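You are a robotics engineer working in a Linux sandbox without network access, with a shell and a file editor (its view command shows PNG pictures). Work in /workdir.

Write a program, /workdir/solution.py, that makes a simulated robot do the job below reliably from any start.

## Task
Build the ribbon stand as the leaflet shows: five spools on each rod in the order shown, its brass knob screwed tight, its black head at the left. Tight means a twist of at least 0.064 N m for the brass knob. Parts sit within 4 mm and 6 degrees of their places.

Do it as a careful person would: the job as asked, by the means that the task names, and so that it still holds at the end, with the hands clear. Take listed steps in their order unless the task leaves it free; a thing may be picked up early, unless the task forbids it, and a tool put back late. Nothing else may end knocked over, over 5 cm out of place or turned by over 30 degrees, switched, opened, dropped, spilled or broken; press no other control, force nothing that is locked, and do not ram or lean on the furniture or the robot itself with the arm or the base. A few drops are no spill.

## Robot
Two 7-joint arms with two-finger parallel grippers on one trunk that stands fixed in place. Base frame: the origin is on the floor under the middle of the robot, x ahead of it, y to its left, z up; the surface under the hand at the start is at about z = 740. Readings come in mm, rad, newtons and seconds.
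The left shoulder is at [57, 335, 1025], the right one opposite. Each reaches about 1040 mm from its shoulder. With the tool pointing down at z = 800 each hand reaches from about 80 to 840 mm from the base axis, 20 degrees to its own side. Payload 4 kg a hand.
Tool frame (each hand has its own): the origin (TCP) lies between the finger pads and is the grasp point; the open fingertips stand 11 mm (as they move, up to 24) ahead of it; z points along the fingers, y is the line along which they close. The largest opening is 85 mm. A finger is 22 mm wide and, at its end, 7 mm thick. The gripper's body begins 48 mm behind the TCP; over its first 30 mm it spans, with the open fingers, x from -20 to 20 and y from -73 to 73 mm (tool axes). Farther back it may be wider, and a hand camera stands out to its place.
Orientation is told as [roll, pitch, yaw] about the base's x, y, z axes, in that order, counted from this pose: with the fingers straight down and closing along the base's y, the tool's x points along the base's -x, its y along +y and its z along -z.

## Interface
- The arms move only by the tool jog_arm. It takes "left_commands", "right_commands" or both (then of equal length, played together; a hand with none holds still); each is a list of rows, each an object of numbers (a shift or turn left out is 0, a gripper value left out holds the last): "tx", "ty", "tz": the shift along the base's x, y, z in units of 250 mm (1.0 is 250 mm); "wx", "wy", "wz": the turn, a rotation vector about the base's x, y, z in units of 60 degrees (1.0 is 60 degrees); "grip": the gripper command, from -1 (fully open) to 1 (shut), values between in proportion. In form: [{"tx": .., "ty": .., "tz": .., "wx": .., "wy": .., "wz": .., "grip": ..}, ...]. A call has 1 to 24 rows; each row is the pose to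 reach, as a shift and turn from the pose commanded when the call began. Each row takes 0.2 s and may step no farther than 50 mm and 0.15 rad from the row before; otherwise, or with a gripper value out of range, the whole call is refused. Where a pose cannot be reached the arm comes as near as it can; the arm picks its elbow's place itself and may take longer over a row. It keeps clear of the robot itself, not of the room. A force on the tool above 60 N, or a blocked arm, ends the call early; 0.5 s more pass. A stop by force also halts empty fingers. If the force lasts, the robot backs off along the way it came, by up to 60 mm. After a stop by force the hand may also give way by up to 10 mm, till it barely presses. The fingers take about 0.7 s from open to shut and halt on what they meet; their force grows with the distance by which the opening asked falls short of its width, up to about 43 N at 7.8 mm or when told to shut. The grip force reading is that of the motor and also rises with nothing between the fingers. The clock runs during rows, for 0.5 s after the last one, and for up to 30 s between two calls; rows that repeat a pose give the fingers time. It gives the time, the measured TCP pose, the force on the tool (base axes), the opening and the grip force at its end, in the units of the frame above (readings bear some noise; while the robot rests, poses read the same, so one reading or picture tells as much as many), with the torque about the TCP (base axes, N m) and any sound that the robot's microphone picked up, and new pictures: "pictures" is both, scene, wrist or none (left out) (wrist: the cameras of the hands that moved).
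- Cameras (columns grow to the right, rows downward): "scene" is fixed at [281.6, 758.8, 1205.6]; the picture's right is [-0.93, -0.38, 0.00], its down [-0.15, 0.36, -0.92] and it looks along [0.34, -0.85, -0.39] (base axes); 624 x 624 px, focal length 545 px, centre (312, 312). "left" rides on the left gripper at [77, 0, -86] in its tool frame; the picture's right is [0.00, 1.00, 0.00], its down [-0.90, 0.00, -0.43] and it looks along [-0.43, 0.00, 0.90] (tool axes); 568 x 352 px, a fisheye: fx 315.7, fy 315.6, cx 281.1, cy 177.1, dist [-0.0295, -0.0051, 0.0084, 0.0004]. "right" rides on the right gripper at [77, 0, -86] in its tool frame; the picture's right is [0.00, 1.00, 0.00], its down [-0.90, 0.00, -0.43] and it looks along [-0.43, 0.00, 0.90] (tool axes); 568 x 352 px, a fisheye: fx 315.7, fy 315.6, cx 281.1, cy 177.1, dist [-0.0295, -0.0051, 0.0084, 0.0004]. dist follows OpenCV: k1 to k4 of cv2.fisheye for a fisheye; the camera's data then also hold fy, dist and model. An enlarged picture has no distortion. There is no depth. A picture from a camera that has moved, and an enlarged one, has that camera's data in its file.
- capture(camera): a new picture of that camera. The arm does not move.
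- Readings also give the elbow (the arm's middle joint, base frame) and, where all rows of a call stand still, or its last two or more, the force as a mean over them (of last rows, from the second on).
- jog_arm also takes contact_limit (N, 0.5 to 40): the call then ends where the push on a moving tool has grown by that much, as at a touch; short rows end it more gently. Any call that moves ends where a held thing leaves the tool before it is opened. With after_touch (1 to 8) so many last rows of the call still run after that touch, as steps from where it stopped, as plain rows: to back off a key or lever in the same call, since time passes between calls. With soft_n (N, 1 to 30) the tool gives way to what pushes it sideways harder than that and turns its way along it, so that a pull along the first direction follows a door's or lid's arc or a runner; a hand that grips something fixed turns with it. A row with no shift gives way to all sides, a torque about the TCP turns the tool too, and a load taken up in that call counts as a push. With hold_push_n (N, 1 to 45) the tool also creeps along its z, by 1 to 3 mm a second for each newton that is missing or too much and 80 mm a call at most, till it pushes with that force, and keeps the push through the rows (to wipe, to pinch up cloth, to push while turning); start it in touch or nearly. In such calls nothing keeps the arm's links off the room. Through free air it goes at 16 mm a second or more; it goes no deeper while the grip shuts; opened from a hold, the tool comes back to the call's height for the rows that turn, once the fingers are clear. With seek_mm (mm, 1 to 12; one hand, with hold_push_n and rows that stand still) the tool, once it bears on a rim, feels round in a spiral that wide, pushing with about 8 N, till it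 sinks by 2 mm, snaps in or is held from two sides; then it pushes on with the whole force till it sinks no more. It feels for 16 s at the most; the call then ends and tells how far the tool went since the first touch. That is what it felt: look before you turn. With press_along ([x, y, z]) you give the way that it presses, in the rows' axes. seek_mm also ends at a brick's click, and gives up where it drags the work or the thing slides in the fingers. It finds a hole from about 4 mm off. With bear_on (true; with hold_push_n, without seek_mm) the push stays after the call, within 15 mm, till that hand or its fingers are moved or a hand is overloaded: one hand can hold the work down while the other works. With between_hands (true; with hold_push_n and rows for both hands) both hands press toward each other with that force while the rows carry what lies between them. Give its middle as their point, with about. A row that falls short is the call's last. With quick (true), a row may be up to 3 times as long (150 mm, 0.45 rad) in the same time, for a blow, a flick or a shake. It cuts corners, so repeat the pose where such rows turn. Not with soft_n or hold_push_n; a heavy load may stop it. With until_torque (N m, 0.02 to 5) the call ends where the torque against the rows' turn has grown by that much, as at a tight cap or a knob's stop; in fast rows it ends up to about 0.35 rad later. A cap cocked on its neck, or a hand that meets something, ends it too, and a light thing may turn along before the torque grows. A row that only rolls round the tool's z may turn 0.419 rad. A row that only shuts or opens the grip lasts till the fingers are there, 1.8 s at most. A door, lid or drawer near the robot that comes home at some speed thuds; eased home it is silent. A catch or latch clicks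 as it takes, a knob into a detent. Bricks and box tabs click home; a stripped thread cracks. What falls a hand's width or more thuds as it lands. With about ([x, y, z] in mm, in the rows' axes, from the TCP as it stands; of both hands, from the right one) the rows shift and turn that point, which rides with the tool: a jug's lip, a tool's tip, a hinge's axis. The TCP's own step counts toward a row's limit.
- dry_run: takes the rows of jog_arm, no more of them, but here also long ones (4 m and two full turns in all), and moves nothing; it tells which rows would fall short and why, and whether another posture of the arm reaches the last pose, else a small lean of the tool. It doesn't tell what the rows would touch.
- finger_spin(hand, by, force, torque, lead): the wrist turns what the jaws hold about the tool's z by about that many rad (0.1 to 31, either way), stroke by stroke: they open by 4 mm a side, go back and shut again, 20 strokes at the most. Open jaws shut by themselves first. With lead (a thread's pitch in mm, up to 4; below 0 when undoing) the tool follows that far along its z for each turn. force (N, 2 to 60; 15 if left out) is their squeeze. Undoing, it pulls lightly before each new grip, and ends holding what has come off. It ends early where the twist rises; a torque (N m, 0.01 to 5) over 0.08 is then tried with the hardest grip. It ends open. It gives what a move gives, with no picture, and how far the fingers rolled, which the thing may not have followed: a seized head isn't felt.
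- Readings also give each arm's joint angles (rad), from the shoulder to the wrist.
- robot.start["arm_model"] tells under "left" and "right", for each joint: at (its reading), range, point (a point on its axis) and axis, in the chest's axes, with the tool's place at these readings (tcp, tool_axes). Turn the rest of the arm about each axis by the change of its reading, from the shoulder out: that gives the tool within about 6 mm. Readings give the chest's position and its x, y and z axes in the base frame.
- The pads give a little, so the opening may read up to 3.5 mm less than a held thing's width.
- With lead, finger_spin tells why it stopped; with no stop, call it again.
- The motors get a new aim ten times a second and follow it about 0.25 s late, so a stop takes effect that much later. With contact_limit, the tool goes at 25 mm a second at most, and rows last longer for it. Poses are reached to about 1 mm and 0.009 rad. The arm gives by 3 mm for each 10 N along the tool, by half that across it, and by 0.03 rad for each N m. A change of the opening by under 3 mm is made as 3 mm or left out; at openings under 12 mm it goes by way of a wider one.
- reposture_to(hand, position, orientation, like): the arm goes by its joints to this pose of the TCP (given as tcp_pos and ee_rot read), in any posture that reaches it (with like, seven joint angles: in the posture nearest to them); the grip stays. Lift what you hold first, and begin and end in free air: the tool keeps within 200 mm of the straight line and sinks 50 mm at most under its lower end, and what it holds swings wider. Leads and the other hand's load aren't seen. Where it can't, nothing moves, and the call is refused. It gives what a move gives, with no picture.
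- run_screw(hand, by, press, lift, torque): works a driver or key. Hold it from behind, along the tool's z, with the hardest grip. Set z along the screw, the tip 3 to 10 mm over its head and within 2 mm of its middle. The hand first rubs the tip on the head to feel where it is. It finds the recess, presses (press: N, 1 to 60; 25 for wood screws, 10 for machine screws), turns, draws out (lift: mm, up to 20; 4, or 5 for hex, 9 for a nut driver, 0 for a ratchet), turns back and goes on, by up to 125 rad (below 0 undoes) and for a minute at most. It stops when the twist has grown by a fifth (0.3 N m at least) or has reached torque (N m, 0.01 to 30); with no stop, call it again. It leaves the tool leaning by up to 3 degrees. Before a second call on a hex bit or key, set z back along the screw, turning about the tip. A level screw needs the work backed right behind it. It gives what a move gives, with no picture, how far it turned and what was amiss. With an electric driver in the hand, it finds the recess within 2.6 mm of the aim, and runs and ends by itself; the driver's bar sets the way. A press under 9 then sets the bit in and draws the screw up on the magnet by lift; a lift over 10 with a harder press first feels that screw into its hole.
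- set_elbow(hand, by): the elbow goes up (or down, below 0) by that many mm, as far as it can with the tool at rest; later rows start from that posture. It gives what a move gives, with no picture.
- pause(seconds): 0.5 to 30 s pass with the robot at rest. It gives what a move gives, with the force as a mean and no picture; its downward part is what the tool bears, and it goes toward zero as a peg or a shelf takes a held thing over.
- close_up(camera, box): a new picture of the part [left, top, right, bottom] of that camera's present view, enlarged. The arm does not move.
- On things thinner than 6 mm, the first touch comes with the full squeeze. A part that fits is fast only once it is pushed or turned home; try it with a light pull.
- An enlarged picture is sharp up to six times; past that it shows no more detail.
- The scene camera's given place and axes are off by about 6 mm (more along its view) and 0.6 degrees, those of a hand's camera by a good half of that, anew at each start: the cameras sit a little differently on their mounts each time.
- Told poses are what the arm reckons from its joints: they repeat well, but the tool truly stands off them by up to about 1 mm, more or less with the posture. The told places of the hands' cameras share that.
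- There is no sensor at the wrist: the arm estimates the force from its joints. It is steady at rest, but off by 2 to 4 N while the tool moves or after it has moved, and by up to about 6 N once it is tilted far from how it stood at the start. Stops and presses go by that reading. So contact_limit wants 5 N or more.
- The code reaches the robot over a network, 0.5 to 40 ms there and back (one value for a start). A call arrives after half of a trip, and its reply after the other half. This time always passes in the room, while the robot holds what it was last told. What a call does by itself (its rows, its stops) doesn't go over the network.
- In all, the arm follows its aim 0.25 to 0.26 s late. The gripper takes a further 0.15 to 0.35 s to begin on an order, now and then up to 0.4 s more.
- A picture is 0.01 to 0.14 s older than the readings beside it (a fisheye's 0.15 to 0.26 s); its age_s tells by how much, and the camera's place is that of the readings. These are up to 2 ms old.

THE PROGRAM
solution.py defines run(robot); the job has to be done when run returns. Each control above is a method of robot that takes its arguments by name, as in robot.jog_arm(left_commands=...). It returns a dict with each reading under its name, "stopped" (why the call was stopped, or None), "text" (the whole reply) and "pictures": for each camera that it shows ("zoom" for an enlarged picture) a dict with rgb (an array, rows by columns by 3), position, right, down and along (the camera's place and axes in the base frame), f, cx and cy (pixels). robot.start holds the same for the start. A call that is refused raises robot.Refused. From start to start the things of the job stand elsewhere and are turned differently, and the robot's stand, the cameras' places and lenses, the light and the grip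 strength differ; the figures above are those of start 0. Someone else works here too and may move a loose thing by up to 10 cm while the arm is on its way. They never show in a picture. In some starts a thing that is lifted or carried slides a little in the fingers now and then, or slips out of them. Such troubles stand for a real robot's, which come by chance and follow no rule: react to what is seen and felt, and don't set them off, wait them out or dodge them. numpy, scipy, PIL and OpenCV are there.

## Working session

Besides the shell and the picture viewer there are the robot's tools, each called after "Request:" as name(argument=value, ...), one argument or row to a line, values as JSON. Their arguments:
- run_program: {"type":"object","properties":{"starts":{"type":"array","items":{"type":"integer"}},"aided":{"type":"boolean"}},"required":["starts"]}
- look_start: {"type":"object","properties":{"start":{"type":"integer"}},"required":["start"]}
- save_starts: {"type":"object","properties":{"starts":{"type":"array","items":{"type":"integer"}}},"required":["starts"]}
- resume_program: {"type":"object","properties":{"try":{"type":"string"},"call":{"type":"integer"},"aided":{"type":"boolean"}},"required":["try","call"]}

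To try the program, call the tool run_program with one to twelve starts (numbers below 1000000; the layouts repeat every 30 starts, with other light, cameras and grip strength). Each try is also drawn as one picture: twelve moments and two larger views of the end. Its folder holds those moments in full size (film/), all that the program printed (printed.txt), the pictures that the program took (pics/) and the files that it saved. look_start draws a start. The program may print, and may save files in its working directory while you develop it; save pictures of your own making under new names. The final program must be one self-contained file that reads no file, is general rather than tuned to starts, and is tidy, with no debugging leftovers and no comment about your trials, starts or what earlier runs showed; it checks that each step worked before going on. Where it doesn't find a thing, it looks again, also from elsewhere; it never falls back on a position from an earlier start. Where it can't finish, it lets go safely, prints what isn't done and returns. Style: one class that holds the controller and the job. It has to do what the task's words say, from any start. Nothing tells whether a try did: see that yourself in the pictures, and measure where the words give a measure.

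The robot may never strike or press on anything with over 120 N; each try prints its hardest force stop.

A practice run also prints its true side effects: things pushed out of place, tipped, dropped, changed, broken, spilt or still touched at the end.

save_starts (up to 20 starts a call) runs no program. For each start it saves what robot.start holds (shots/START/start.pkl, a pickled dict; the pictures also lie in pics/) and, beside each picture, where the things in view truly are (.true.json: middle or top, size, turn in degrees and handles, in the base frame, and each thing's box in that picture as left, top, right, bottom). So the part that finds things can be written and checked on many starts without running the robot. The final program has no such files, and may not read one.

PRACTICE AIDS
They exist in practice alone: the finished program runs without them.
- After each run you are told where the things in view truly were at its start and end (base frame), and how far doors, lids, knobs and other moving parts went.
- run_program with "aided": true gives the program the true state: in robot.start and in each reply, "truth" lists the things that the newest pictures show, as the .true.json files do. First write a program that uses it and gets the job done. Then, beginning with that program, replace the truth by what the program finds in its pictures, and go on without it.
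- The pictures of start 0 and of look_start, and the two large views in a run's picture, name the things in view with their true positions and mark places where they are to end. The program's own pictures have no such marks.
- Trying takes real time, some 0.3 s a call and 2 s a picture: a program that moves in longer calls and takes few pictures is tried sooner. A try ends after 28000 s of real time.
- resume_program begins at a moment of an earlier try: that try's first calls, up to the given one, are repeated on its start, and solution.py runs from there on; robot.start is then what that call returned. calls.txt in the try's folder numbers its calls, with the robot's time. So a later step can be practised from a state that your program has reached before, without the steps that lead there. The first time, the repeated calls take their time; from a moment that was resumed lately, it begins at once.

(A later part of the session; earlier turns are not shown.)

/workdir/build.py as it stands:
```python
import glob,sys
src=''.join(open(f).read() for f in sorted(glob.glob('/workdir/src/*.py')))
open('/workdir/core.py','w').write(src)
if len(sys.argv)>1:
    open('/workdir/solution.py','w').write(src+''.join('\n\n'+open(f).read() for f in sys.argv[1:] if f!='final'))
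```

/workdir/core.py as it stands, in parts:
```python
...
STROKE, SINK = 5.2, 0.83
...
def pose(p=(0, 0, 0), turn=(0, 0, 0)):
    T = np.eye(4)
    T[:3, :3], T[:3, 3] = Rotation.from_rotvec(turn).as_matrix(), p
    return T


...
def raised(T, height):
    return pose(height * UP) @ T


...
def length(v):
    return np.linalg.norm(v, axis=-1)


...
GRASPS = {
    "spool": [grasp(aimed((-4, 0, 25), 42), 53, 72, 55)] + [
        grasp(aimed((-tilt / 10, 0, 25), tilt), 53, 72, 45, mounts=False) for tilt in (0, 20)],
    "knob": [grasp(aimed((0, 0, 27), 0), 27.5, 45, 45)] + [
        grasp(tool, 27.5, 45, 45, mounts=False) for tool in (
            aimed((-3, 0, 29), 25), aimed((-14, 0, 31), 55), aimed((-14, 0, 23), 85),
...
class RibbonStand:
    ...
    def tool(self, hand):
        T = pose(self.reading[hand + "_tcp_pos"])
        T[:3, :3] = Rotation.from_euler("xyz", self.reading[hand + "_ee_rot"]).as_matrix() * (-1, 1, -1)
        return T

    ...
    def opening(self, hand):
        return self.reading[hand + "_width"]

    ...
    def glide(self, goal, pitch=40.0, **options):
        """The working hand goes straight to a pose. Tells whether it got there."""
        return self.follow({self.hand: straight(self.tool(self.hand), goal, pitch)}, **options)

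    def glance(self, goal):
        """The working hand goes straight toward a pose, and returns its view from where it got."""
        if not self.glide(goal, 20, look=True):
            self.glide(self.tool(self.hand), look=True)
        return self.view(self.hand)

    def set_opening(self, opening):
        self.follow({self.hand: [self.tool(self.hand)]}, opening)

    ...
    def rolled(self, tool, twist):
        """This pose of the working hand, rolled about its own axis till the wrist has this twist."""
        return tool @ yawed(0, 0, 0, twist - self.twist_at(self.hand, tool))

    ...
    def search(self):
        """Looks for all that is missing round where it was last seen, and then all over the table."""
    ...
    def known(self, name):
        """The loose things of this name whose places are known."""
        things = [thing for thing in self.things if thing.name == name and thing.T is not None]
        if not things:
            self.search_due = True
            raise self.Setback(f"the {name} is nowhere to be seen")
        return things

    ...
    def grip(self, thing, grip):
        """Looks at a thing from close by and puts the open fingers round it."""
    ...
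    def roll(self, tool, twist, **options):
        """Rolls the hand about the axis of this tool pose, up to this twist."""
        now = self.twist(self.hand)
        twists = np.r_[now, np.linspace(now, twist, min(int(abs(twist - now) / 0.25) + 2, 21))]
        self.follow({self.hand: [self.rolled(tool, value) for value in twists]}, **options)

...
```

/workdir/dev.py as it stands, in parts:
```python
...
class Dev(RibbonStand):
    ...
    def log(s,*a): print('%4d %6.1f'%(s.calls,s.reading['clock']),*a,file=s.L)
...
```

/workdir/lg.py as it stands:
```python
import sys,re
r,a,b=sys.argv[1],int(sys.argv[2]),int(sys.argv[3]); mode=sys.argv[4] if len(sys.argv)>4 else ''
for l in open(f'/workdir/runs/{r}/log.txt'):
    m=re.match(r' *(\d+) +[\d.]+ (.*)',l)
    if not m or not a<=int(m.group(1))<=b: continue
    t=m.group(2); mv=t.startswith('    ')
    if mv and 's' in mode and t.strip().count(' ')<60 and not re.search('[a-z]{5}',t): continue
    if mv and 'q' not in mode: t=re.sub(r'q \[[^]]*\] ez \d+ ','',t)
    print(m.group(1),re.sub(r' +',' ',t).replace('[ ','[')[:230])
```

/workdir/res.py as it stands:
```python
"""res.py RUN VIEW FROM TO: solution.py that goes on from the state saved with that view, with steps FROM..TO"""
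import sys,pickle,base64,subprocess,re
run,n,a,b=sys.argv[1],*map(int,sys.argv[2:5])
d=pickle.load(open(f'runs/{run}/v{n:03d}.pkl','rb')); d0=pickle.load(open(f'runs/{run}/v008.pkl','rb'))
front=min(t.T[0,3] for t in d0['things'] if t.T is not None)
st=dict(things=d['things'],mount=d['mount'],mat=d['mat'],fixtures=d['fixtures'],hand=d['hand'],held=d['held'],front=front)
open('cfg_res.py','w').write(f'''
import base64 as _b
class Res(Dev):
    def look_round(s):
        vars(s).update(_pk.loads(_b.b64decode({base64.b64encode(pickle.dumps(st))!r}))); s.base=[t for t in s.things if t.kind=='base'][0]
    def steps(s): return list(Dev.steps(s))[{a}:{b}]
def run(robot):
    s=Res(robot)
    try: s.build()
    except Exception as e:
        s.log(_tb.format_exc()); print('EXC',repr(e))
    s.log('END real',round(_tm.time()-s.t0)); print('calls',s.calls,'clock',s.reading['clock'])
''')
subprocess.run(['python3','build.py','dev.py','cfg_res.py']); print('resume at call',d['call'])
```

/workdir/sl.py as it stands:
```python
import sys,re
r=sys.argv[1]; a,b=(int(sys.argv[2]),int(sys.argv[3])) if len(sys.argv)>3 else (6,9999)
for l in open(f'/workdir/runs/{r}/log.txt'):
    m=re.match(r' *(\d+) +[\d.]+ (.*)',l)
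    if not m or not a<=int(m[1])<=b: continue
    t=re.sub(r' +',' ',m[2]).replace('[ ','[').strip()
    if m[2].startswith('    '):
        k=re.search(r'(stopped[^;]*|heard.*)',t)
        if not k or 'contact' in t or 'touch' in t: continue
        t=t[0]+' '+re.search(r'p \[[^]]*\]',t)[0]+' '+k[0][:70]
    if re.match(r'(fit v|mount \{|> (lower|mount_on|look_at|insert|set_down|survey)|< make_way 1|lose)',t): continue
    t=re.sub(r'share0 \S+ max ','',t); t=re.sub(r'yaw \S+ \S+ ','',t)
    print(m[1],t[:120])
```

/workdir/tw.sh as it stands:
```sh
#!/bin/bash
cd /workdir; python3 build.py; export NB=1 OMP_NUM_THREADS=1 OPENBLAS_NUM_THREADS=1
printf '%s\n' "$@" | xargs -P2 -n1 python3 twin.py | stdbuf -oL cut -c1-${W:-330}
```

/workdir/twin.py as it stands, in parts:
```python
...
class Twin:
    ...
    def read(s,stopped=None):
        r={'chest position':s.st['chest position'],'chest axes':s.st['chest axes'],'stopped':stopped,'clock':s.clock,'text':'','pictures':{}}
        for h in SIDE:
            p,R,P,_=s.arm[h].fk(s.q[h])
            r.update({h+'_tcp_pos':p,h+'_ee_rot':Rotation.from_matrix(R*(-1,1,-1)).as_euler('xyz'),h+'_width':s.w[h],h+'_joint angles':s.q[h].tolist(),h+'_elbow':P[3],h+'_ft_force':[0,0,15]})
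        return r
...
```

```bash
cd /workdir && python3 res.py 035_start68 44 0 0 >/dev/null && cat > e17.py <<'EOF'
class Spin(Res):
    def tr(s):
        t=min([t for t in s.reading['truth'] if 'rod' in t['name']],key=lambda t:length(np.array(t['centre'])[:2]-s.tool(s.hand)[:2,3]))
        return t
    def say(s,tag):
        t=s.tr(); c=np.array(t['centre']); print(tag,'rod',c,'yaw',t['yaw'],'tilt',t.get('tilt'),'rod-hand',np.round(c[:2]-s.tool(s.hand)[:2,3],1),'F',s.reading[s.hand+'_ft_force'],'w',s.opening(s.hand),file=s.L); return t
    def build(s):
        s.look_round(); rod,=s.known('front rod'); grip=GRASPS['screwing']
        for k in range(N):
            s.set_opening(0)
            s.roll(s.tool(s.hand),STROKE/2,hold_push_n=15)
            s.glance(raised(s.tool(s.hand),0.55*15)); t=s.say('SPUN %d'%k)
            s.set_opening(60); s.glance(s.tool(s.hand)); t=s.say('  open')
            if (t.get('tilt') or 0)>20: break
            rod.T=pose((*(np.array(t['centre'][:2])+OFF*np.array([np.cos(2.4*k),np.sin(2.4*k)])-rod.T[:2,3]),0))@rod.T
            s.roll(rod.T@grip.tool,-STROKE/2); s.glide(s.rolled(rod.T@grip.tool,-STROKE/2))
N=20; OFF=1.0
def run(robot):
    s=Spin(robot)
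    try: s.build()
    except Exception as e:
        s.log(_tb.format_exc()); print('EXC',repr(e))
EOF
python3 build.py dev.py cfg_res.py e17.py
```

```text
(no output)
```

Request:
resume_program(
  try="035_start68",
  call=191,
  aided=true,
)

```text
start 68: the program ran to its end; ended at 880 s after 140 calls; force stops 0; side effects: none; picture: runs/042_start68/film.png
truly, at the start (base frame, mm): stand base middle [537.0, -83.0, 749.0], turned 76.0 degrees; side panel middle [739.0, 115.0, 815.0], turned -83.0 degrees; side panel middle [746.0, 55.0, 815.0], turned -83.0 degrees; spool rod middle [501.0, 79.0, 816.0], turned 121.0 degrees; red ribbon spool middle [722.0, -405.0, 751.0], turned -67.0 degrees; orange ribbon spool middle [679.0, -279.0, 751.0], turned 63.0 degrees; yellow ribbon spool middle [414.0, -398.0, 751.0], turned -141.0 degrees; green ribbon spool middle [593.0, -254.0, 751.0], turned -20.0 degrees; teal ribbon spool middle [472.0, -493.0, 751.0], turned -73.0 degrees; spool rod middle [569.0, 137.0, 816.0], turned 89.0 degrees; black ribbon spool middle [536.0, -390.0, 751.0], turned -163.0 degrees; blue ribbon spool middle [469.0, -273.0, 751.0], turned 146.0 degrees; purple ribbon spool middle [707.0, 211.0, 751.0], turned -85.0 degrees; pink ribbon spool middle [582.0, -494.0, 751.0], turned -160.0 degrees; white ribbon spool middle [808.0, -384.0, 751.0], turned 14.0 degrees; brass knob middle [563.0, 265.0, 754.0], turned -169.0 degrees
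truly, at the end (base frame, mm): stand base middle [537.0, -83.0, 749.0], turned 76.0 degrees; side panel middle [554.0, -18.0, 810.0], turned 76.0 degrees; side panel middle [522.0, -148.0, 810.0], turned 76.0 degrees; spool rod middle [501.0, 79.0, 816.0], turned 121.0 degrees; red ribbon spool middle [609.0, 106.0, 779.0], turned -162.0 degrees; orange ribbon spool middle [611.0, 106.0, 801.0], turned 160.0 degrees; yellow ribbon spool middle [610.0, 105.0, 823.0], turned 155.0 degrees; green ribbon spool middle [610.0, 105.0, 845.0], turned -43.0 degrees; teal ribbon spool middle [609.0, 105.0, 867.0], turned -149.0 degrees; spool rod middle [610.0, 106.0, 816.0], turned 154.0 degrees; black ribbon spool middle [536.0, -390.0, 751.0], turned -163.0 degrees; blue ribbon spool middle [469.0, -273.0, 751.0], turned 146.0 degrees; purple ribbon spool middle [707.0, 211.0, 751.0], turned -85.0 degrees; pink ribbon spool middle [582.0, -494.0, 751.0], turned -160.0 degrees; white ribbon spool middle [808.0, -384.0, 751.0], turned 14.0 degrees; brass knob middle [610.0, 106.0, 897.0], turned 20.0 degrees
```

```bash
cd /workdir; grep -A0 "SPUN\|  open" runs/042_start68/log.txt | cut -c1-150; grep "n22 err" runs/042_start68/log.txt | cut -c1-140
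```

```text
SPUN 0 rod [574. 131. 816.] yaw -44.0 tilt 0 rod-hand [ 1.3 -0.5] F [1.6, -0.4, 4.5] w 27.6
--
  open rod [574. 131. 816.] yaw -44.0 tilt 0 rod-hand [ 2.8 -1.3] F [-0.6, -0.1, 1.0] w 60.3
--
SPUN 1 rod [577. 130. 816.] yaw 21.0 tilt 0 rod-hand [ 0.7 -0.6] F [2.0, 0.5, 3.9] w 27.6
--
  open rod [577. 130. 816.] yaw 21.0 tilt 0 rod-hand [ 1.8 -1.7] F [0.6, 0.7, -0.3] w 60.3
--
SPUN 2 rod [580. 130. 816.] yaw 88.0 tilt 0 rod-hand [ 2.5 -0.1] F [1.4, -0.4, 4.3] w 27.3
--
  open rod [580. 129. 816.] yaw 88.0 tilt 0 rod-hand [ 3.9 -2. ] F [0.5, 0.4, -0.1] w 60.3
--
SPUN 3 rod [580. 125. 816.] yaw 155.0 tilt 0 rod-hand [-1.  -1.2] F [0.6, -1.3, 4.7] w 27.3
--
  open rod [580. 125. 816.] yaw 155.0 tilt 0 rod-hand [-0.8 -1. ] F [-0.6, -0.5, 0.9] w 60.3
--
SPUN 4 rod [581. 126. 816.] yaw -137.0 tilt 0 rod-hand [0.4 0.2] F [0.1, -0.8, 4.0] w 27.3
--
  open rod [581. 126. 816.] yaw -137.0 tilt 0 rod-hand [ 1.4 -0.2] F [-0.6, 0.3, 1.3] w 60.0
--
SPUN 5 rod [581. 125. 816.] yaw -70.0 tilt 0 rod-hand [ 1.5 -0.3] F [0.6, 0.0, 3.8] w 27.3
--
  open rod [581. 125. 816.] yaw -70.0 tilt 0 rod-hand [ 1.7 -1.3] F [-0.6, -0.1, 1.7] w 60.0
--
SPUN 6 rod [583. 123. 816.] yaw -3.0 tilt 0 rod-hand [-0.2 -0.7] F [1.1, -0.8, 4.6] w 27.3
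--
  open rod [583. 123. 816.] yaw -3.0 tilt 0 rod-hand [ 0.9 -2.2] F [0.7, -0.2, 0.6] w 60.3
--
SPUN 7 rod [585. 122. 816.] yaw 65.0 tilt 0 rod-hand [ 1.3 -0.2] F [2.0, -0.5, 3.7] w 27.3
--
  open rod [585. 122. 816.] yaw 65.0 tilt 0 rod-hand [ 2.7 -1.2] F [0.6, 0.7, -0.2] w 60.0
--
SPUN 8 rod [585. 118. 816.] yaw 132.0 tilt 0 rod-hand [-1.2 -1.2] F [1.2, 1.1, 4.2] w 27.3
--
  open rod [585. 118. 816.] yaw 132.0 tilt 0 rod-hand [ 0.3 -3.1] F [0.3, 0.7, 0.0] w 60.0
--
SPUN 9 rod [589. 118. 816.] yaw -160.0 tilt 0 rod-hand [0.4 0.2] F [0.2, -0.5, 3.5] w 27.3
--
  open rod [590. 117. 816.] yaw -160.0 tilt 0 rod-hand [ 3.4 -1.9] F [-1.1, 0.0, 0.5] w 60.3
--
SPUN 10 rod [591. 116. 816.] yaw -93.0 tilt 0 rod-hand [ 1.2 -0.6] F [1.1, -0.5, 2.7] w 27.3
--
  open rod [591. 116. 816.] yaw -93.0 tilt 0 rod-hand [ 2.2 -1.1] F [-1.2, 0.7, 1.7] w 60.3
--
SPUN 11 rod [592. 114. 816.] yaw -26.0 tilt 0 rod-hand [-0.5 -0.9] F [-0.3, 0.2, 2.9] w 27.3
--
  open rod [592. 114. 816.] yaw -26.0 tilt 0 rod-hand [ 0.6 -1.7] F [0.2, 0.7, 0.7] w 60.3
--
SPUN 12 rod [595. 114. 816.] yaw 42.0 tilt 1 rod-hand [ 1.9 -0.5] F [2.2, 0.2, 4.9] w 27.3
--
  open rod [596. 114. 816.] yaw 42.0 tilt 0 rod-hand [ 2.9 -0.4] F [0.9, 1.2, 1.2] w 60.3
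--
SPUN 13 rod [596. 112. 816.] yaw 109.0 tilt 0 rod-hand [ 0.1 -0.2] F [0.9, -1.7, 3.7] w 27.3
--
  open rod [597. 112. 816.] yaw 109.0 tilt 0 rod-hand [ 2.4 -0.8] F [-0.1, 0.5, 0.7] w 60.3
--
SPUN 14 rod [600. 111. 816.] yaw 177.0 tilt 0 rod-hand [ 0.3 -0.5] F [2.4, 0.1, 4.1] w 27.3
--
  open rod [600. 111. 816.] yaw 177.0 tilt 0 rod-hand [ 2.2 -1.3] F [0.4, 0.0, 0.8] w 60.0
--
SPUN 15 rod [603. 112. 816.] yaw -116.0 tilt 1 rod-hand [2.5 0.1] F [0.5, -0.6, 5.1] w 27.3
--
  open rod [604. 112. 816.] yaw -116.0 tilt 0 rod-hand [ 4.5 -0.5] F [0.6, 0.8, 0.3] w 60.3
--
SPUN 16 rod [605. 109. 816.] yaw -48.0 tilt 0 rod-hand [-0.4 -0.8] F [1.9, -0.1, 4.0] w 27.3
--
  open rod [605. 110. 816.] yaw -48.0 tilt 0 rod-hand [-0.3  0.3] F [0.5, 0.6, 1.1] w 60.3
--
SPUN 17 rod [608. 110. 816.] yaw 20.0 tilt 0 rod-hand [0.5 0.2] F [1.3, 0.2, 2.9] w 27.3
--
  open rod [608. 110. 816.] yaw 20.0 tilt 0 rod-hand [ 1.9 -0.8] F [0.1, 0.7, 0.8] w 60.0
--
SPUN 18 rod [608. 108. 816.] yaw 87.0 tilt 0 rod-hand [ 0.1 -0.5] F [2.8, -0.1, 4.6] w 27.3
--
  open rod [609. 108. 816.] yaw 87.0 tilt 0 rod-hand [ 1.1 -0.6] F [1.6, 0.5, 0.1] w 60.3
--
SPUN 19 rod [610. 106. 816.] yaw 154.0 tilt 0 rod-hand [-0.9 -0.8] F [1.4, -0.5, 5.2] w 27.3
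--
  open rod [610. 106. 816.] yaw 154.0 tilt 0 rod-hand [ 0.6 -1.4] F [0.1, 0.6, -0.1] w 60.3
   2  488.0     l n22 err [ 2.4 -2.  -1.1] [ -7 -16   5] p [574 131 920] q [ 0.2  0.7 -0.3  1.3  0.2  1.2  2.4] ez 1350 F [0.4, 1.2, 15.8] T
   6  497.0     l n22 err [-0.2 -0.6 -0.7] [ 4 -3 -4] p [575 130 920] q [ 0.9  0.9  1.1  1.3 -0.8  1.4 -2. ] ez 1286 F [-0.4, 0.7, -0.2] Tz 
   9  507.8     l n22 err [ 2.3 -1.4 -1.1] [ -6 -15  10] p [578 130 920] q [ 0.2  0.7 -0.3  1.3  0.2  1.2  2.5] ez 1350 F [0.2, 0.0, 16.2] T
  13  516.9     l n22 err [ 0.3 -0.2  0.3] [-1 -3  1] p [577 130 921] q [ 0.9  0.9  1.1  1.3 -0.8  1.4 -2. ] ez 1291 F [-0.1, 0.9, -0.3] Tz 
  16  527.9     l n22 err [ 2.6 -1.6 -1.8] [-8 -8  7] p [579 130 920] q [ 0.2  0.7 -0.3  1.3  0.2  1.2  2.5] ez 1348 F [0.7, 1.2, 14.7] Tz 0
  20  536.9     l n22 err [0.  0.3 0.1] [3 0 5] p [580 128 921] q [ 0.9  1.   1.3  1.3 -0.9  1.5 -2. ] ez 1256 F [-1.7, 0.6, -0.6] Tz -0.05 
  23  547.7     l n22 err [ 1.2 -2.1 -1.4] [-10 -12   8] p [582 126 919] q [ 0.3  0.7 -0.1  1.3  0.1  1.2  2.6] ez 1350 F [-0.3, 0.1, 14.6] 
  27  557.2     l n22 err [-0.3  1.5 -2.5] [10  1  6] p [580 127 918] q [ 1.   1.   1.4  1.3 -1.   1.5 -1.9] ez 1242 F [0.0, 0.8, -0.2] Tz -
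  30  567.9     l n22 err [ 1.9 -1.  -1.6] [ -4 -12   7] p [582 125 919] q [ 0.4  0.7 -0.   1.3  0.   1.2  2.6] ez 1350 F [-0.4, -1.2, 13.8]
  34  577.0     l n22 err [ 1.4 -0.2 -0.1] [ 3 -9  0] p [581 126 921] q [ 1.   1.   1.4  1.3 -1.   1.5 -1.9] ez 1245 F [0.0, 0.3, 1.3] Tz -0
  37  587.8     l n22 err [ 2.  -1.3 -1.9] [ -3 -16  -1] p [581 124 919] q [ 0.4  0.7 -0.   1.3  0.   1.2  2.6] ez 1350 F [-0.9, 0.1, 16.5] 
  41  597.0     l n22 err [-0.5 -0.9  0.1] [ 0 -9  3] p [581 124 921] q [ 0.9  1.   1.3  1.3 -0.9  1.5 -2. ] ez 1258 F [-0.3, 0.1, -0.3] Tz 
  44  608.2     l n22 err [ 1.9 -1.2 -1.6] [-9 -4  3] p [584 123 919] q [ 0.3  0.7 -0.1  1.3  0.1  1.2  2.6] ez 1347 F [-0.8, 0.0, 16.3] Tz 
  48  617.4     l n22 err [-0.1  0.1 -0.4] [ 4 -6  3] p [583 124 921] q [ 0.9  1.   1.3  1.3 -0.9  1.5 -2. ] ez 1256 F [0.0, 0.3, 0.2] Tz -0
  51  628.2     l n22 err [ 2.2 -1.6 -2.1] [ -2 -13   7] p [585 122 919] q [ 0.3  0.7 -0.1  1.3  0.1  1.2  2.6] ez 1347 F [0.3, 0.6, 14.8] T
  55  637.3     l n22 err [-0.1  0.6  0.7] [0 0 4] p [584 122 922] q [ 0.9  1.   1.3  1.3 -1.   1.5 -2. ] ez 1248 F [0.4, -0.2, -0.8] Tz -0.
  58  648.1     l n22 err [ 1.5 -1.6 -2. ] [ -6 -13   0] p [587 119 919] q [ 0.4  0.7 -0.   1.2  0.   1.2  2.6] ez 1345 F [0.8, 0.7, 15.5] T
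  62  657.1     l n22 err [-0.2 -0.8 -0.4] [-1 -4  3] p [586 118 921] q [ 0.9  0.9  1.2  1.3 -0.8  1.5 -2. ] ez 1271 F [-0.5, 0.8, 0.3] Tz -
  65  667.9     l n22 err [ 2.7 -1.5 -2.1] [ -4 -14   3] p [589 117 919] q [ 0.3  0.7 -0.2  1.2  0.1  1.2  2.5] ez 1341 F [-0.5, 0.6, 15.6] 
  69  677.2     l n22 err [ 0.  -0.1 -0.4] [ 1 -2 -2] p [589 117 921] q [ 0.9  1.   1.3  1.2 -0.9  1.5 -2. ] ez 1254 F [1.2, 0.0, -0.2] Tz -
  72  688.0     l n22 err [ 2.1 -1.1 -1.7] [-10 -14   7] p [591 116 920] q [ 0.3  0.7 -0.1  1.2  0.1  1.2  2.6] ez 1343 F [-0.7, 0.3, 15.3] 
  76  697.3     l n22 err [-0.3 -0.2  0.2] [-4 -1 -1] p [591 115 921] q [ 0.9  1.   1.3  1.2 -0.9  1.5 -2. ] ez 1253 F [0.6, 1.2, -0.2] Tz -
  79  708.0     l n22 err [ 2.2 -1.5 -1.6] [-10  -9   8] p [594 114 919] q [ 0.3  0.7 -0.1  1.2  0.1  1.2  2.6] ez 1340 F [-1.2, 0.0, 15.2] 
  83  717.2     l n22 err [ 0.6 -0.6 -0.8] [ 5 -2  2] p [593 114 920] q [ 0.9  1.   1.3  1.2 -0.9  1.5 -2. ] ez 1244 F [-1.1, 0.8, 0.7] Tz 0
  86  728.5     l n22 err [ 2.  -1.4 -1.8] [-2 -9  3] p [594 114 920] q [ 0.4  0.7 -0.   1.2  0.   1.2  2.6] ez 1339 F [0.6, 0.8, 15.3] Tz -
  90  738.2     l n22 err [-0.9  1.3 -3.4] [13 -2  2] p [594 115 918] q [ 0.9  1.1  1.4  1.2 -1.   1.6 -2. ] ez 1225 F [-1.1, 0.5, 0.6] Tz -
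  93  748.9     l n22 err [ 1.8 -1.2 -1.8] [ -4 -12   3] p [597 112 920] q [ 0.4  0.7  0.1  1.2 -0.1  1.2  2.6] ez 1337 F [-1.1, -0.9, 15.2]
  97  758.0     l n22 err [ 0.1  0.1 -0.1] [-1 -6  3] p [598 112 921] q [ 0.9  1.   1.2  1.2 -0.9  1.5 -2. ] ez 1253 F [0.7, -0.9, 0.0] Tz -
 100  768.8     l n22 err [ 2.9 -0.7 -1.7] [ -2 -11   5] p [601 112 919] q [ 0.3  0.8 -0.1  1.2  0.1  1.2  2.6] ez 1333 F [0.0, 0.9, 17.0] T
 104  778.2     l n22 err [ 0.4 -0.9  0.4] [0 0 7] p [600 111 921] q [ 0.9  1.   1.2  1.2 -0.9  1.5 -2. ] ez 1249 F [-0.2, 0.6, -0.7] Tz 0.0
 107  789.0     l n22 err [ 2.9 -0.6 -1.8] [ -6 -15   2] p [602 112 919] q [ 0.3  0.7 -0.1  1.2  0.1  1.2  2.6] ez 1334 F [-0.9, 0.2, 15.2] 
 111  798.3     l n22 err [-0.6 -0.1 -0.6] [ 1 -2  7] p [603 111 920] q [ 0.9  1.   1.2  1.2 -0.9  1.5 -2. ] ez 1252 F [-0.1, 0.2, 0.7] Tz -
 114  809.2     l n22 err [ 2.2 -1.7 -2. ] [-12 -16   4] p [606 110 920] q [ 0.3  0.8 -0.1  1.2  0.1  1.2  2.6] ez 1331 F [0.5, 1.2, 16.4] T
 118  818.7     l n22 err [-1.1  1.1 -3.1] [15 -3  5] p [605 112 918] q [ 0.9  1.   1.1  1.2 -0.8  1.5 -2.1] ez 1261 F [-1.5, 0.3, 0.7] Tz -
 121  829.5     l n22 err [ 2.4 -1.  -2.2] [ -2 -12   3] p [608 110 919] q [ 0.3  0.8 -0.2  1.1  0.1  1.2  2.5] ez 1326 F [0.1, 1.1, 14.1] T
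 125  838.7     l n22 err [0.2 0.7 0.1] [ 2 -3  7] p [607 111 921] q [ 0.9  1.   1.2  1.2 -0.9  1.5 -2.1] ez 1253 F [-0.1, -0.1, 1.1] Tz -0.
 128  849.4     l n22 err [ 2.  -0.8 -1.6] [ -2 -16   8] p [609 108 920] q [ 0.3  0.8 -0.1  1.1  0.1  1.2  2.5] ez 1328 F [2.2, 0.5, 15.5] T
 132  859.1     l n22 err [-0.8  0.6 -3.3] [14  1 -4] p [609 108 918] q [ 0.9  1.1  1.3  1.1 -1.   1.6 -2. ] ez 1227 F [1.4, 0.2, 0.4] Tz 0.
 135  869.8     l n22 err [ 2.  -0.8 -1.3] [-10 -16   7] p [612 106 920] q [ 0.4  0.8  0.   1.1 -0.   1.2  2.6] ez 1328 F [0.0, 0.5, 16.5] T
 139  879.1     l n22 err [-0.1  0.6 -1.2] [2 1 0] p [610 108 920] q [ 0.9  1.   1.2  1.1 -0.9  1.5 -2.1] ez 1245 F [-0.2, 0.9, 0.8] Tz -0.0
```

```bash
cd /workdir && cat > t43.py <<'EOF'
import sys,glob,re,numpy as np
for r in sys.argv[1:]:
  for d in sorted(glob.glob('runs/%s_*'%r)):
    log=open(d+'/log.txt').read().split('\n'); out=d[5:]
    for rod in ('front rod','rear rod'):
        y=[float(m.group(1)) for l in log for m in [re.search(r'confirm v\d+ %s \+6 .*TRUTH \[.*?\] yaw \S+ (\S+) tilt 0.0 0'%rod,l)] if m]
        out+=' | '+' '.join('%3d'%((a-b+20)%360-20) for a,b in zip(y,y[1:]))
    print(out)
EOF
python3 t43.py 029 035 041; python3 sl.py 035_start68 197 215 | cut -c1-200
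```

```text
029_start31 |   0   1   1   1   1   2   2 194 296   0 |   0   2   1   1   1   1   2 195 295   0
029_start34 |   0   2   2   3   1   2   1 192 298   0 |   0   1   1   2   1   2   1 196 297   0
029_start38 |   0   3   2   4   3   3   3 184 299   0 |   0   4   3   3   3   4   3 184 296   0
029_start41 |   0   0   1   1   1   1   1 123 298   0 |   0   2   2   2   1   2   1 195 295   0
029_start42 |   0   2   1   1   2   1   1 183 291   0 |   0   2   1   2   2   1   0  67 289   0
029_start45 |   0   0   0   3   1   1   1 191 288   0 |   0   2   2   2   2   2   2 182 292   0
029_start47 |   0   4   3   3   3   3   3 189 292   0 |   0   3   1   3   2   2   2 193 297   0
029_start48 |   0   2   3   1   3   2   3  35 289   0 |   0   2   3   2   2   2   2 187 296   0
035_start60 |   0   1   1   1   1   1   1 156 259   0 |   0   2   1   1   1   2   1 144 269   0
035_start61 |   0   2   1   3   3   2   1 195 296   0 |   0   3   2   1   3   1   2 193 298   0
035_start63 |   0   1   1   1   2   1   2 195 293   0 |   0   1   2   0   2   1   2   1 241   0
035_start64 |   0   1   3   1   2   1   2 193 298   0 |   0   1   1   2   2   1   1 182 298   0
035_start65 |   0   3   3   4   1   5   3 173 298   0 |   0   0   2   4   2   1   2 191 298   0
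035_start66 |  | 
035_start68 |   0   2   1   2   2   1   1 186 286   0   0 297 298   0 |   0   2   2   2   2   4   2   1 224   0
035_start69 |   0   2   2   1   1   0   2 198 292   0 |   0   2   1   1   3   2   1 194 297   0
035_start70 |   0   2   1   2   1   2   1 197 296   0 |   0   2   2   2   1   2   2 191 296   0
035_start71 |   0   1   1   2   1   1   1 180 292   0 |   0   2   2   2   1   2   2 193 293   0
035_start72 |   0   2   2   2   1   2   2 151 286   0 |   0   3   2   2   2   3   1 155 272   0
035_start73 |   0   2   1   2   2   1   1 178 292   0 |   0   2   2   2   1   3   2  97 290   0
041_start126 |   0   2   3   2   2   1   1 189 292   0 |   0   2   2   1   3   1   2   3 278   0   0 292 293 293 292   0
041_start130 |   0   2   1   3   2   2   4 192 297   0 | 
041_start183 |   0   2   1   2   1   1   1 194 294   0 | 
041_start199 |   0   1   2   2   2   1   1 195 298   0 |   0   2   1   1   1   2   1 200 297   0
041_start66 |   0   2   2   3   2   3   3 185 297   0 |   0   2   0   2   0   1   1 200 294   0
197 confirm v45 front rod +6 0.18
197 SETBACK the front rod isn't where it was
206 detect [('front rod', None, None)]
206 detect [('front rod', None, None), ('black', None, None), ('pink', None, None)]
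212 detect [('front rod', [575, 165, 764], 0.1), ('black', [534, -391, 740], 1.0), ('pink', [580, -495, 740], 1.0)]
212 > tighten front rod
212 > make_way front rod .
212 > take front rod left cost 1.49 tilt 88
214 confirm v55 front rod +6 0.79 [1.3 -0.1 0. ] TRUTH [0.2 -0.3 1.5] tilt 86.9 87
```

```bash
cd /workdir && n=$(grep "SETBACK the green" runs/035_start60/log.txt | awk '{print $1}'); python3 lg.py 035_start60 $((n-9)) $((n+8)) | cut -c1-220; grep -h SETBACK runs/029_*/log.txt runs/035_*/log.txt runs/041_start{66,126,199}/log.txt | cut -c13- | sed 's/\(red\|orange\|yellow\|green\|teal\|black\|blue\|purple\|pink\|white\)/X/' | sort | uniq -c | sort -rn
```

```text
89  r n12 err [-0.6 0.8 0.5] [3 2 -8] p [514 -126 884] F [0.8, 0.8, 0.6] Tz 0.02 w 52.5 
90  r n12 err [-0.2 -0.1 -0.6] [4 -4 5] p [518 -68 883] F [1.6, -0.1, -0.1] Tz 0.18 w 52.5 
91  r n12 err [1.1 -0. 0.8] [-4 2 -8] p [562 -20 886] F [0.8, -0.3, -0.2] Tz 0.12 w 52.5 
92  r p [561 -20 885] F [1.1, -0.3, -0.8] Tz 0.13 w 52.5 right hand out of reach, approached as far as the arm can: row 1
93  r n5 err [-0. -0.2 -0.8] [3 -1 2] p [561 -20 928] F [1.4, 0.9, -0.6] Tz 0.13 w 52.5 
93  refit v27 green 1.7 share0 0.97 max 0.97 [1.6 0. -0.5] [0 1 0] TRUTH [0.1 -0.3 1.7] yaw 110.1 96.0 tilt 0.2 0
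93  confirm v27 front rod +3 share0 0.74 max 0.74 [-0.7 0.1 0. ] TRUTH [-2. 1.6 0. ] yaw 0.0 -79.0 tilt 0.0 0
93 > lower . 62.0
94  r n3 err [0.1 0. 1.3] [0 -3 -3] p [535 50 930] F [1.5, 0.6, 0.0] Tz 0.17 w 52.5 
95  r n1 err [0.4 0. -1.2] [1 0 -5] p [535 50 921] F [1.2, 0.4, 0.3] Tz 0.26 w 52.5 
96  r n13 err [-0.1 0.2 48.2] [-1 -2 5] p [535 50 908] F [0.7, 0.5, 0.1] Tz 0.22 w 52.5 stopped in row 6 (right hand): the force on the tool changed by as much as was asked; the commanded pose now lies on the row's line,
96 < lower 48.1
97  r n3 err [0. -0.1 0.3] [1 -1 -1] p [535 50 908] F [0.6, 0.5, -0.1] Tz 0.22 w 52.5 
97  refit v28 green 0.3 share0 0.99 max 0.99 [0.1 -0. -0.2] [0 1 0] TRUTH [-0.1 -0.4 1.7] yaw 110.2 97.0 tilt 0.2 0
98  r n2 err [0.3 -0.4 0.3] [-1 3 0] p [535 50 932] F [1.3, 0.2, 0.4] Tz 0.01 w 52.5 
98 SETBACK the green spool doesn't go down the rod
98 > mount_on front rod green . .
99  r n7 err [-0.4 -0.1 -0.8] [0 0 3] p [560 -21 927] F [1.3, 0.5, 0.5] Tz 0.3 w 52.5 
99  refit v29 green 0.3 share0 0.95 max 0.95 [0.2 0.1 0.1] [0 0 0] TRUTH [0.3 0.3 2.3] yaw 110.2 97.0 tilt 0.0 0
99  confirm v29 front rod +3 share0 0.75 max 0.75 [1. -0. 0.] TRUTH [-1. 1.6 0. ] yaw 0.0 -79.0 tilt 0.0 0
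99 > lower . 62.0
100  r n3 err [0.1 0.6 0.5] [-1 4 -1] p [536 50 927] F [0.7, 0.8, -0.4] Tz 0.11 w 52.5 
101  r n1 err [-0.3 -0.1 0.2] [-2 -2 -3] p [535 50 922] F [0.9, 0.4, -0.3] Tz 0.19 w 52.5 
102  r n13 err [0.6 -0.3 0.7] [0 2 -2] p [536 49 860] F [0.9, -0.4, 3.8] Tz 0.22 w 52.5 
102 < lower 0.7
103  r n1 err [-0.3 0. -1. ] [0 0 0] p [536 49 859] F [0.7, 0.5, 0.2] Tz 0.23 w 72.3 
104  r n5 err [-0. 0. -0.2] [0 0 0] p [548 15 900] F [0.6, -0.2, 0.2] Tz -0.02 w 72.3 
104  confirm v30 green +0 share0 0.91 max 0.91 [-0.1 -0.7 0. ] TRUTH [-0. -0.1 0. ] yaw 0.0 96.0 tilt 0.0 0
104 > mount_on front rod teal . .
104 > take teal right cost 1.59 tilt 42
105  r n12 err [0.1 0.2 0.2] [6 -4 -2] p [544 -87 939] F [1.6, 0.8, 1.1] Tz 0.04 w 72.3 
106  r n12 err [-0.2 -0.3 0.4] [7 7 0] p [540 -224 938] F [-0.1, 0.8, 1.2] Tz 0.02 w 72.3 
     10 SETBACK the base is nowhere to be seen
      9 SETBACK the X isn't where it was
      5 SETBACK the X spool doesn't go down the rod
      4 SETBACK the panel's tabs don't go into their slots
      4 SETBACK the front rod isn't where it was
      2 SETBACK the rear rod isn't where it was
      1 SETBACK the fingers missed the X
      1 SETBACK the X slipped out of the fingers
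```

```bash
cd /workdir && cp -r src src_v8 && python3 build.py dev.py && timeout 500 ./tw.sh 0 1 | tail -4; python3 build.py dev.py
```

```text
 0/None llrrrrrlrrrlrrlr | short 0 elb 28 rep 0 flips 0 q6 32@16 link 64@366 arms 209@249 body 16@30 easel 100@1 front -42@249 clock 760 t10
 1/None  bas:l0.1 llrrrrrllrllrrll | short 0 elb 22 rep 0 flips 0 q6 43@224 link 99@222 arms 89@230 body 4@72 easel 63@247 front -78@52 clock 755 t12
```

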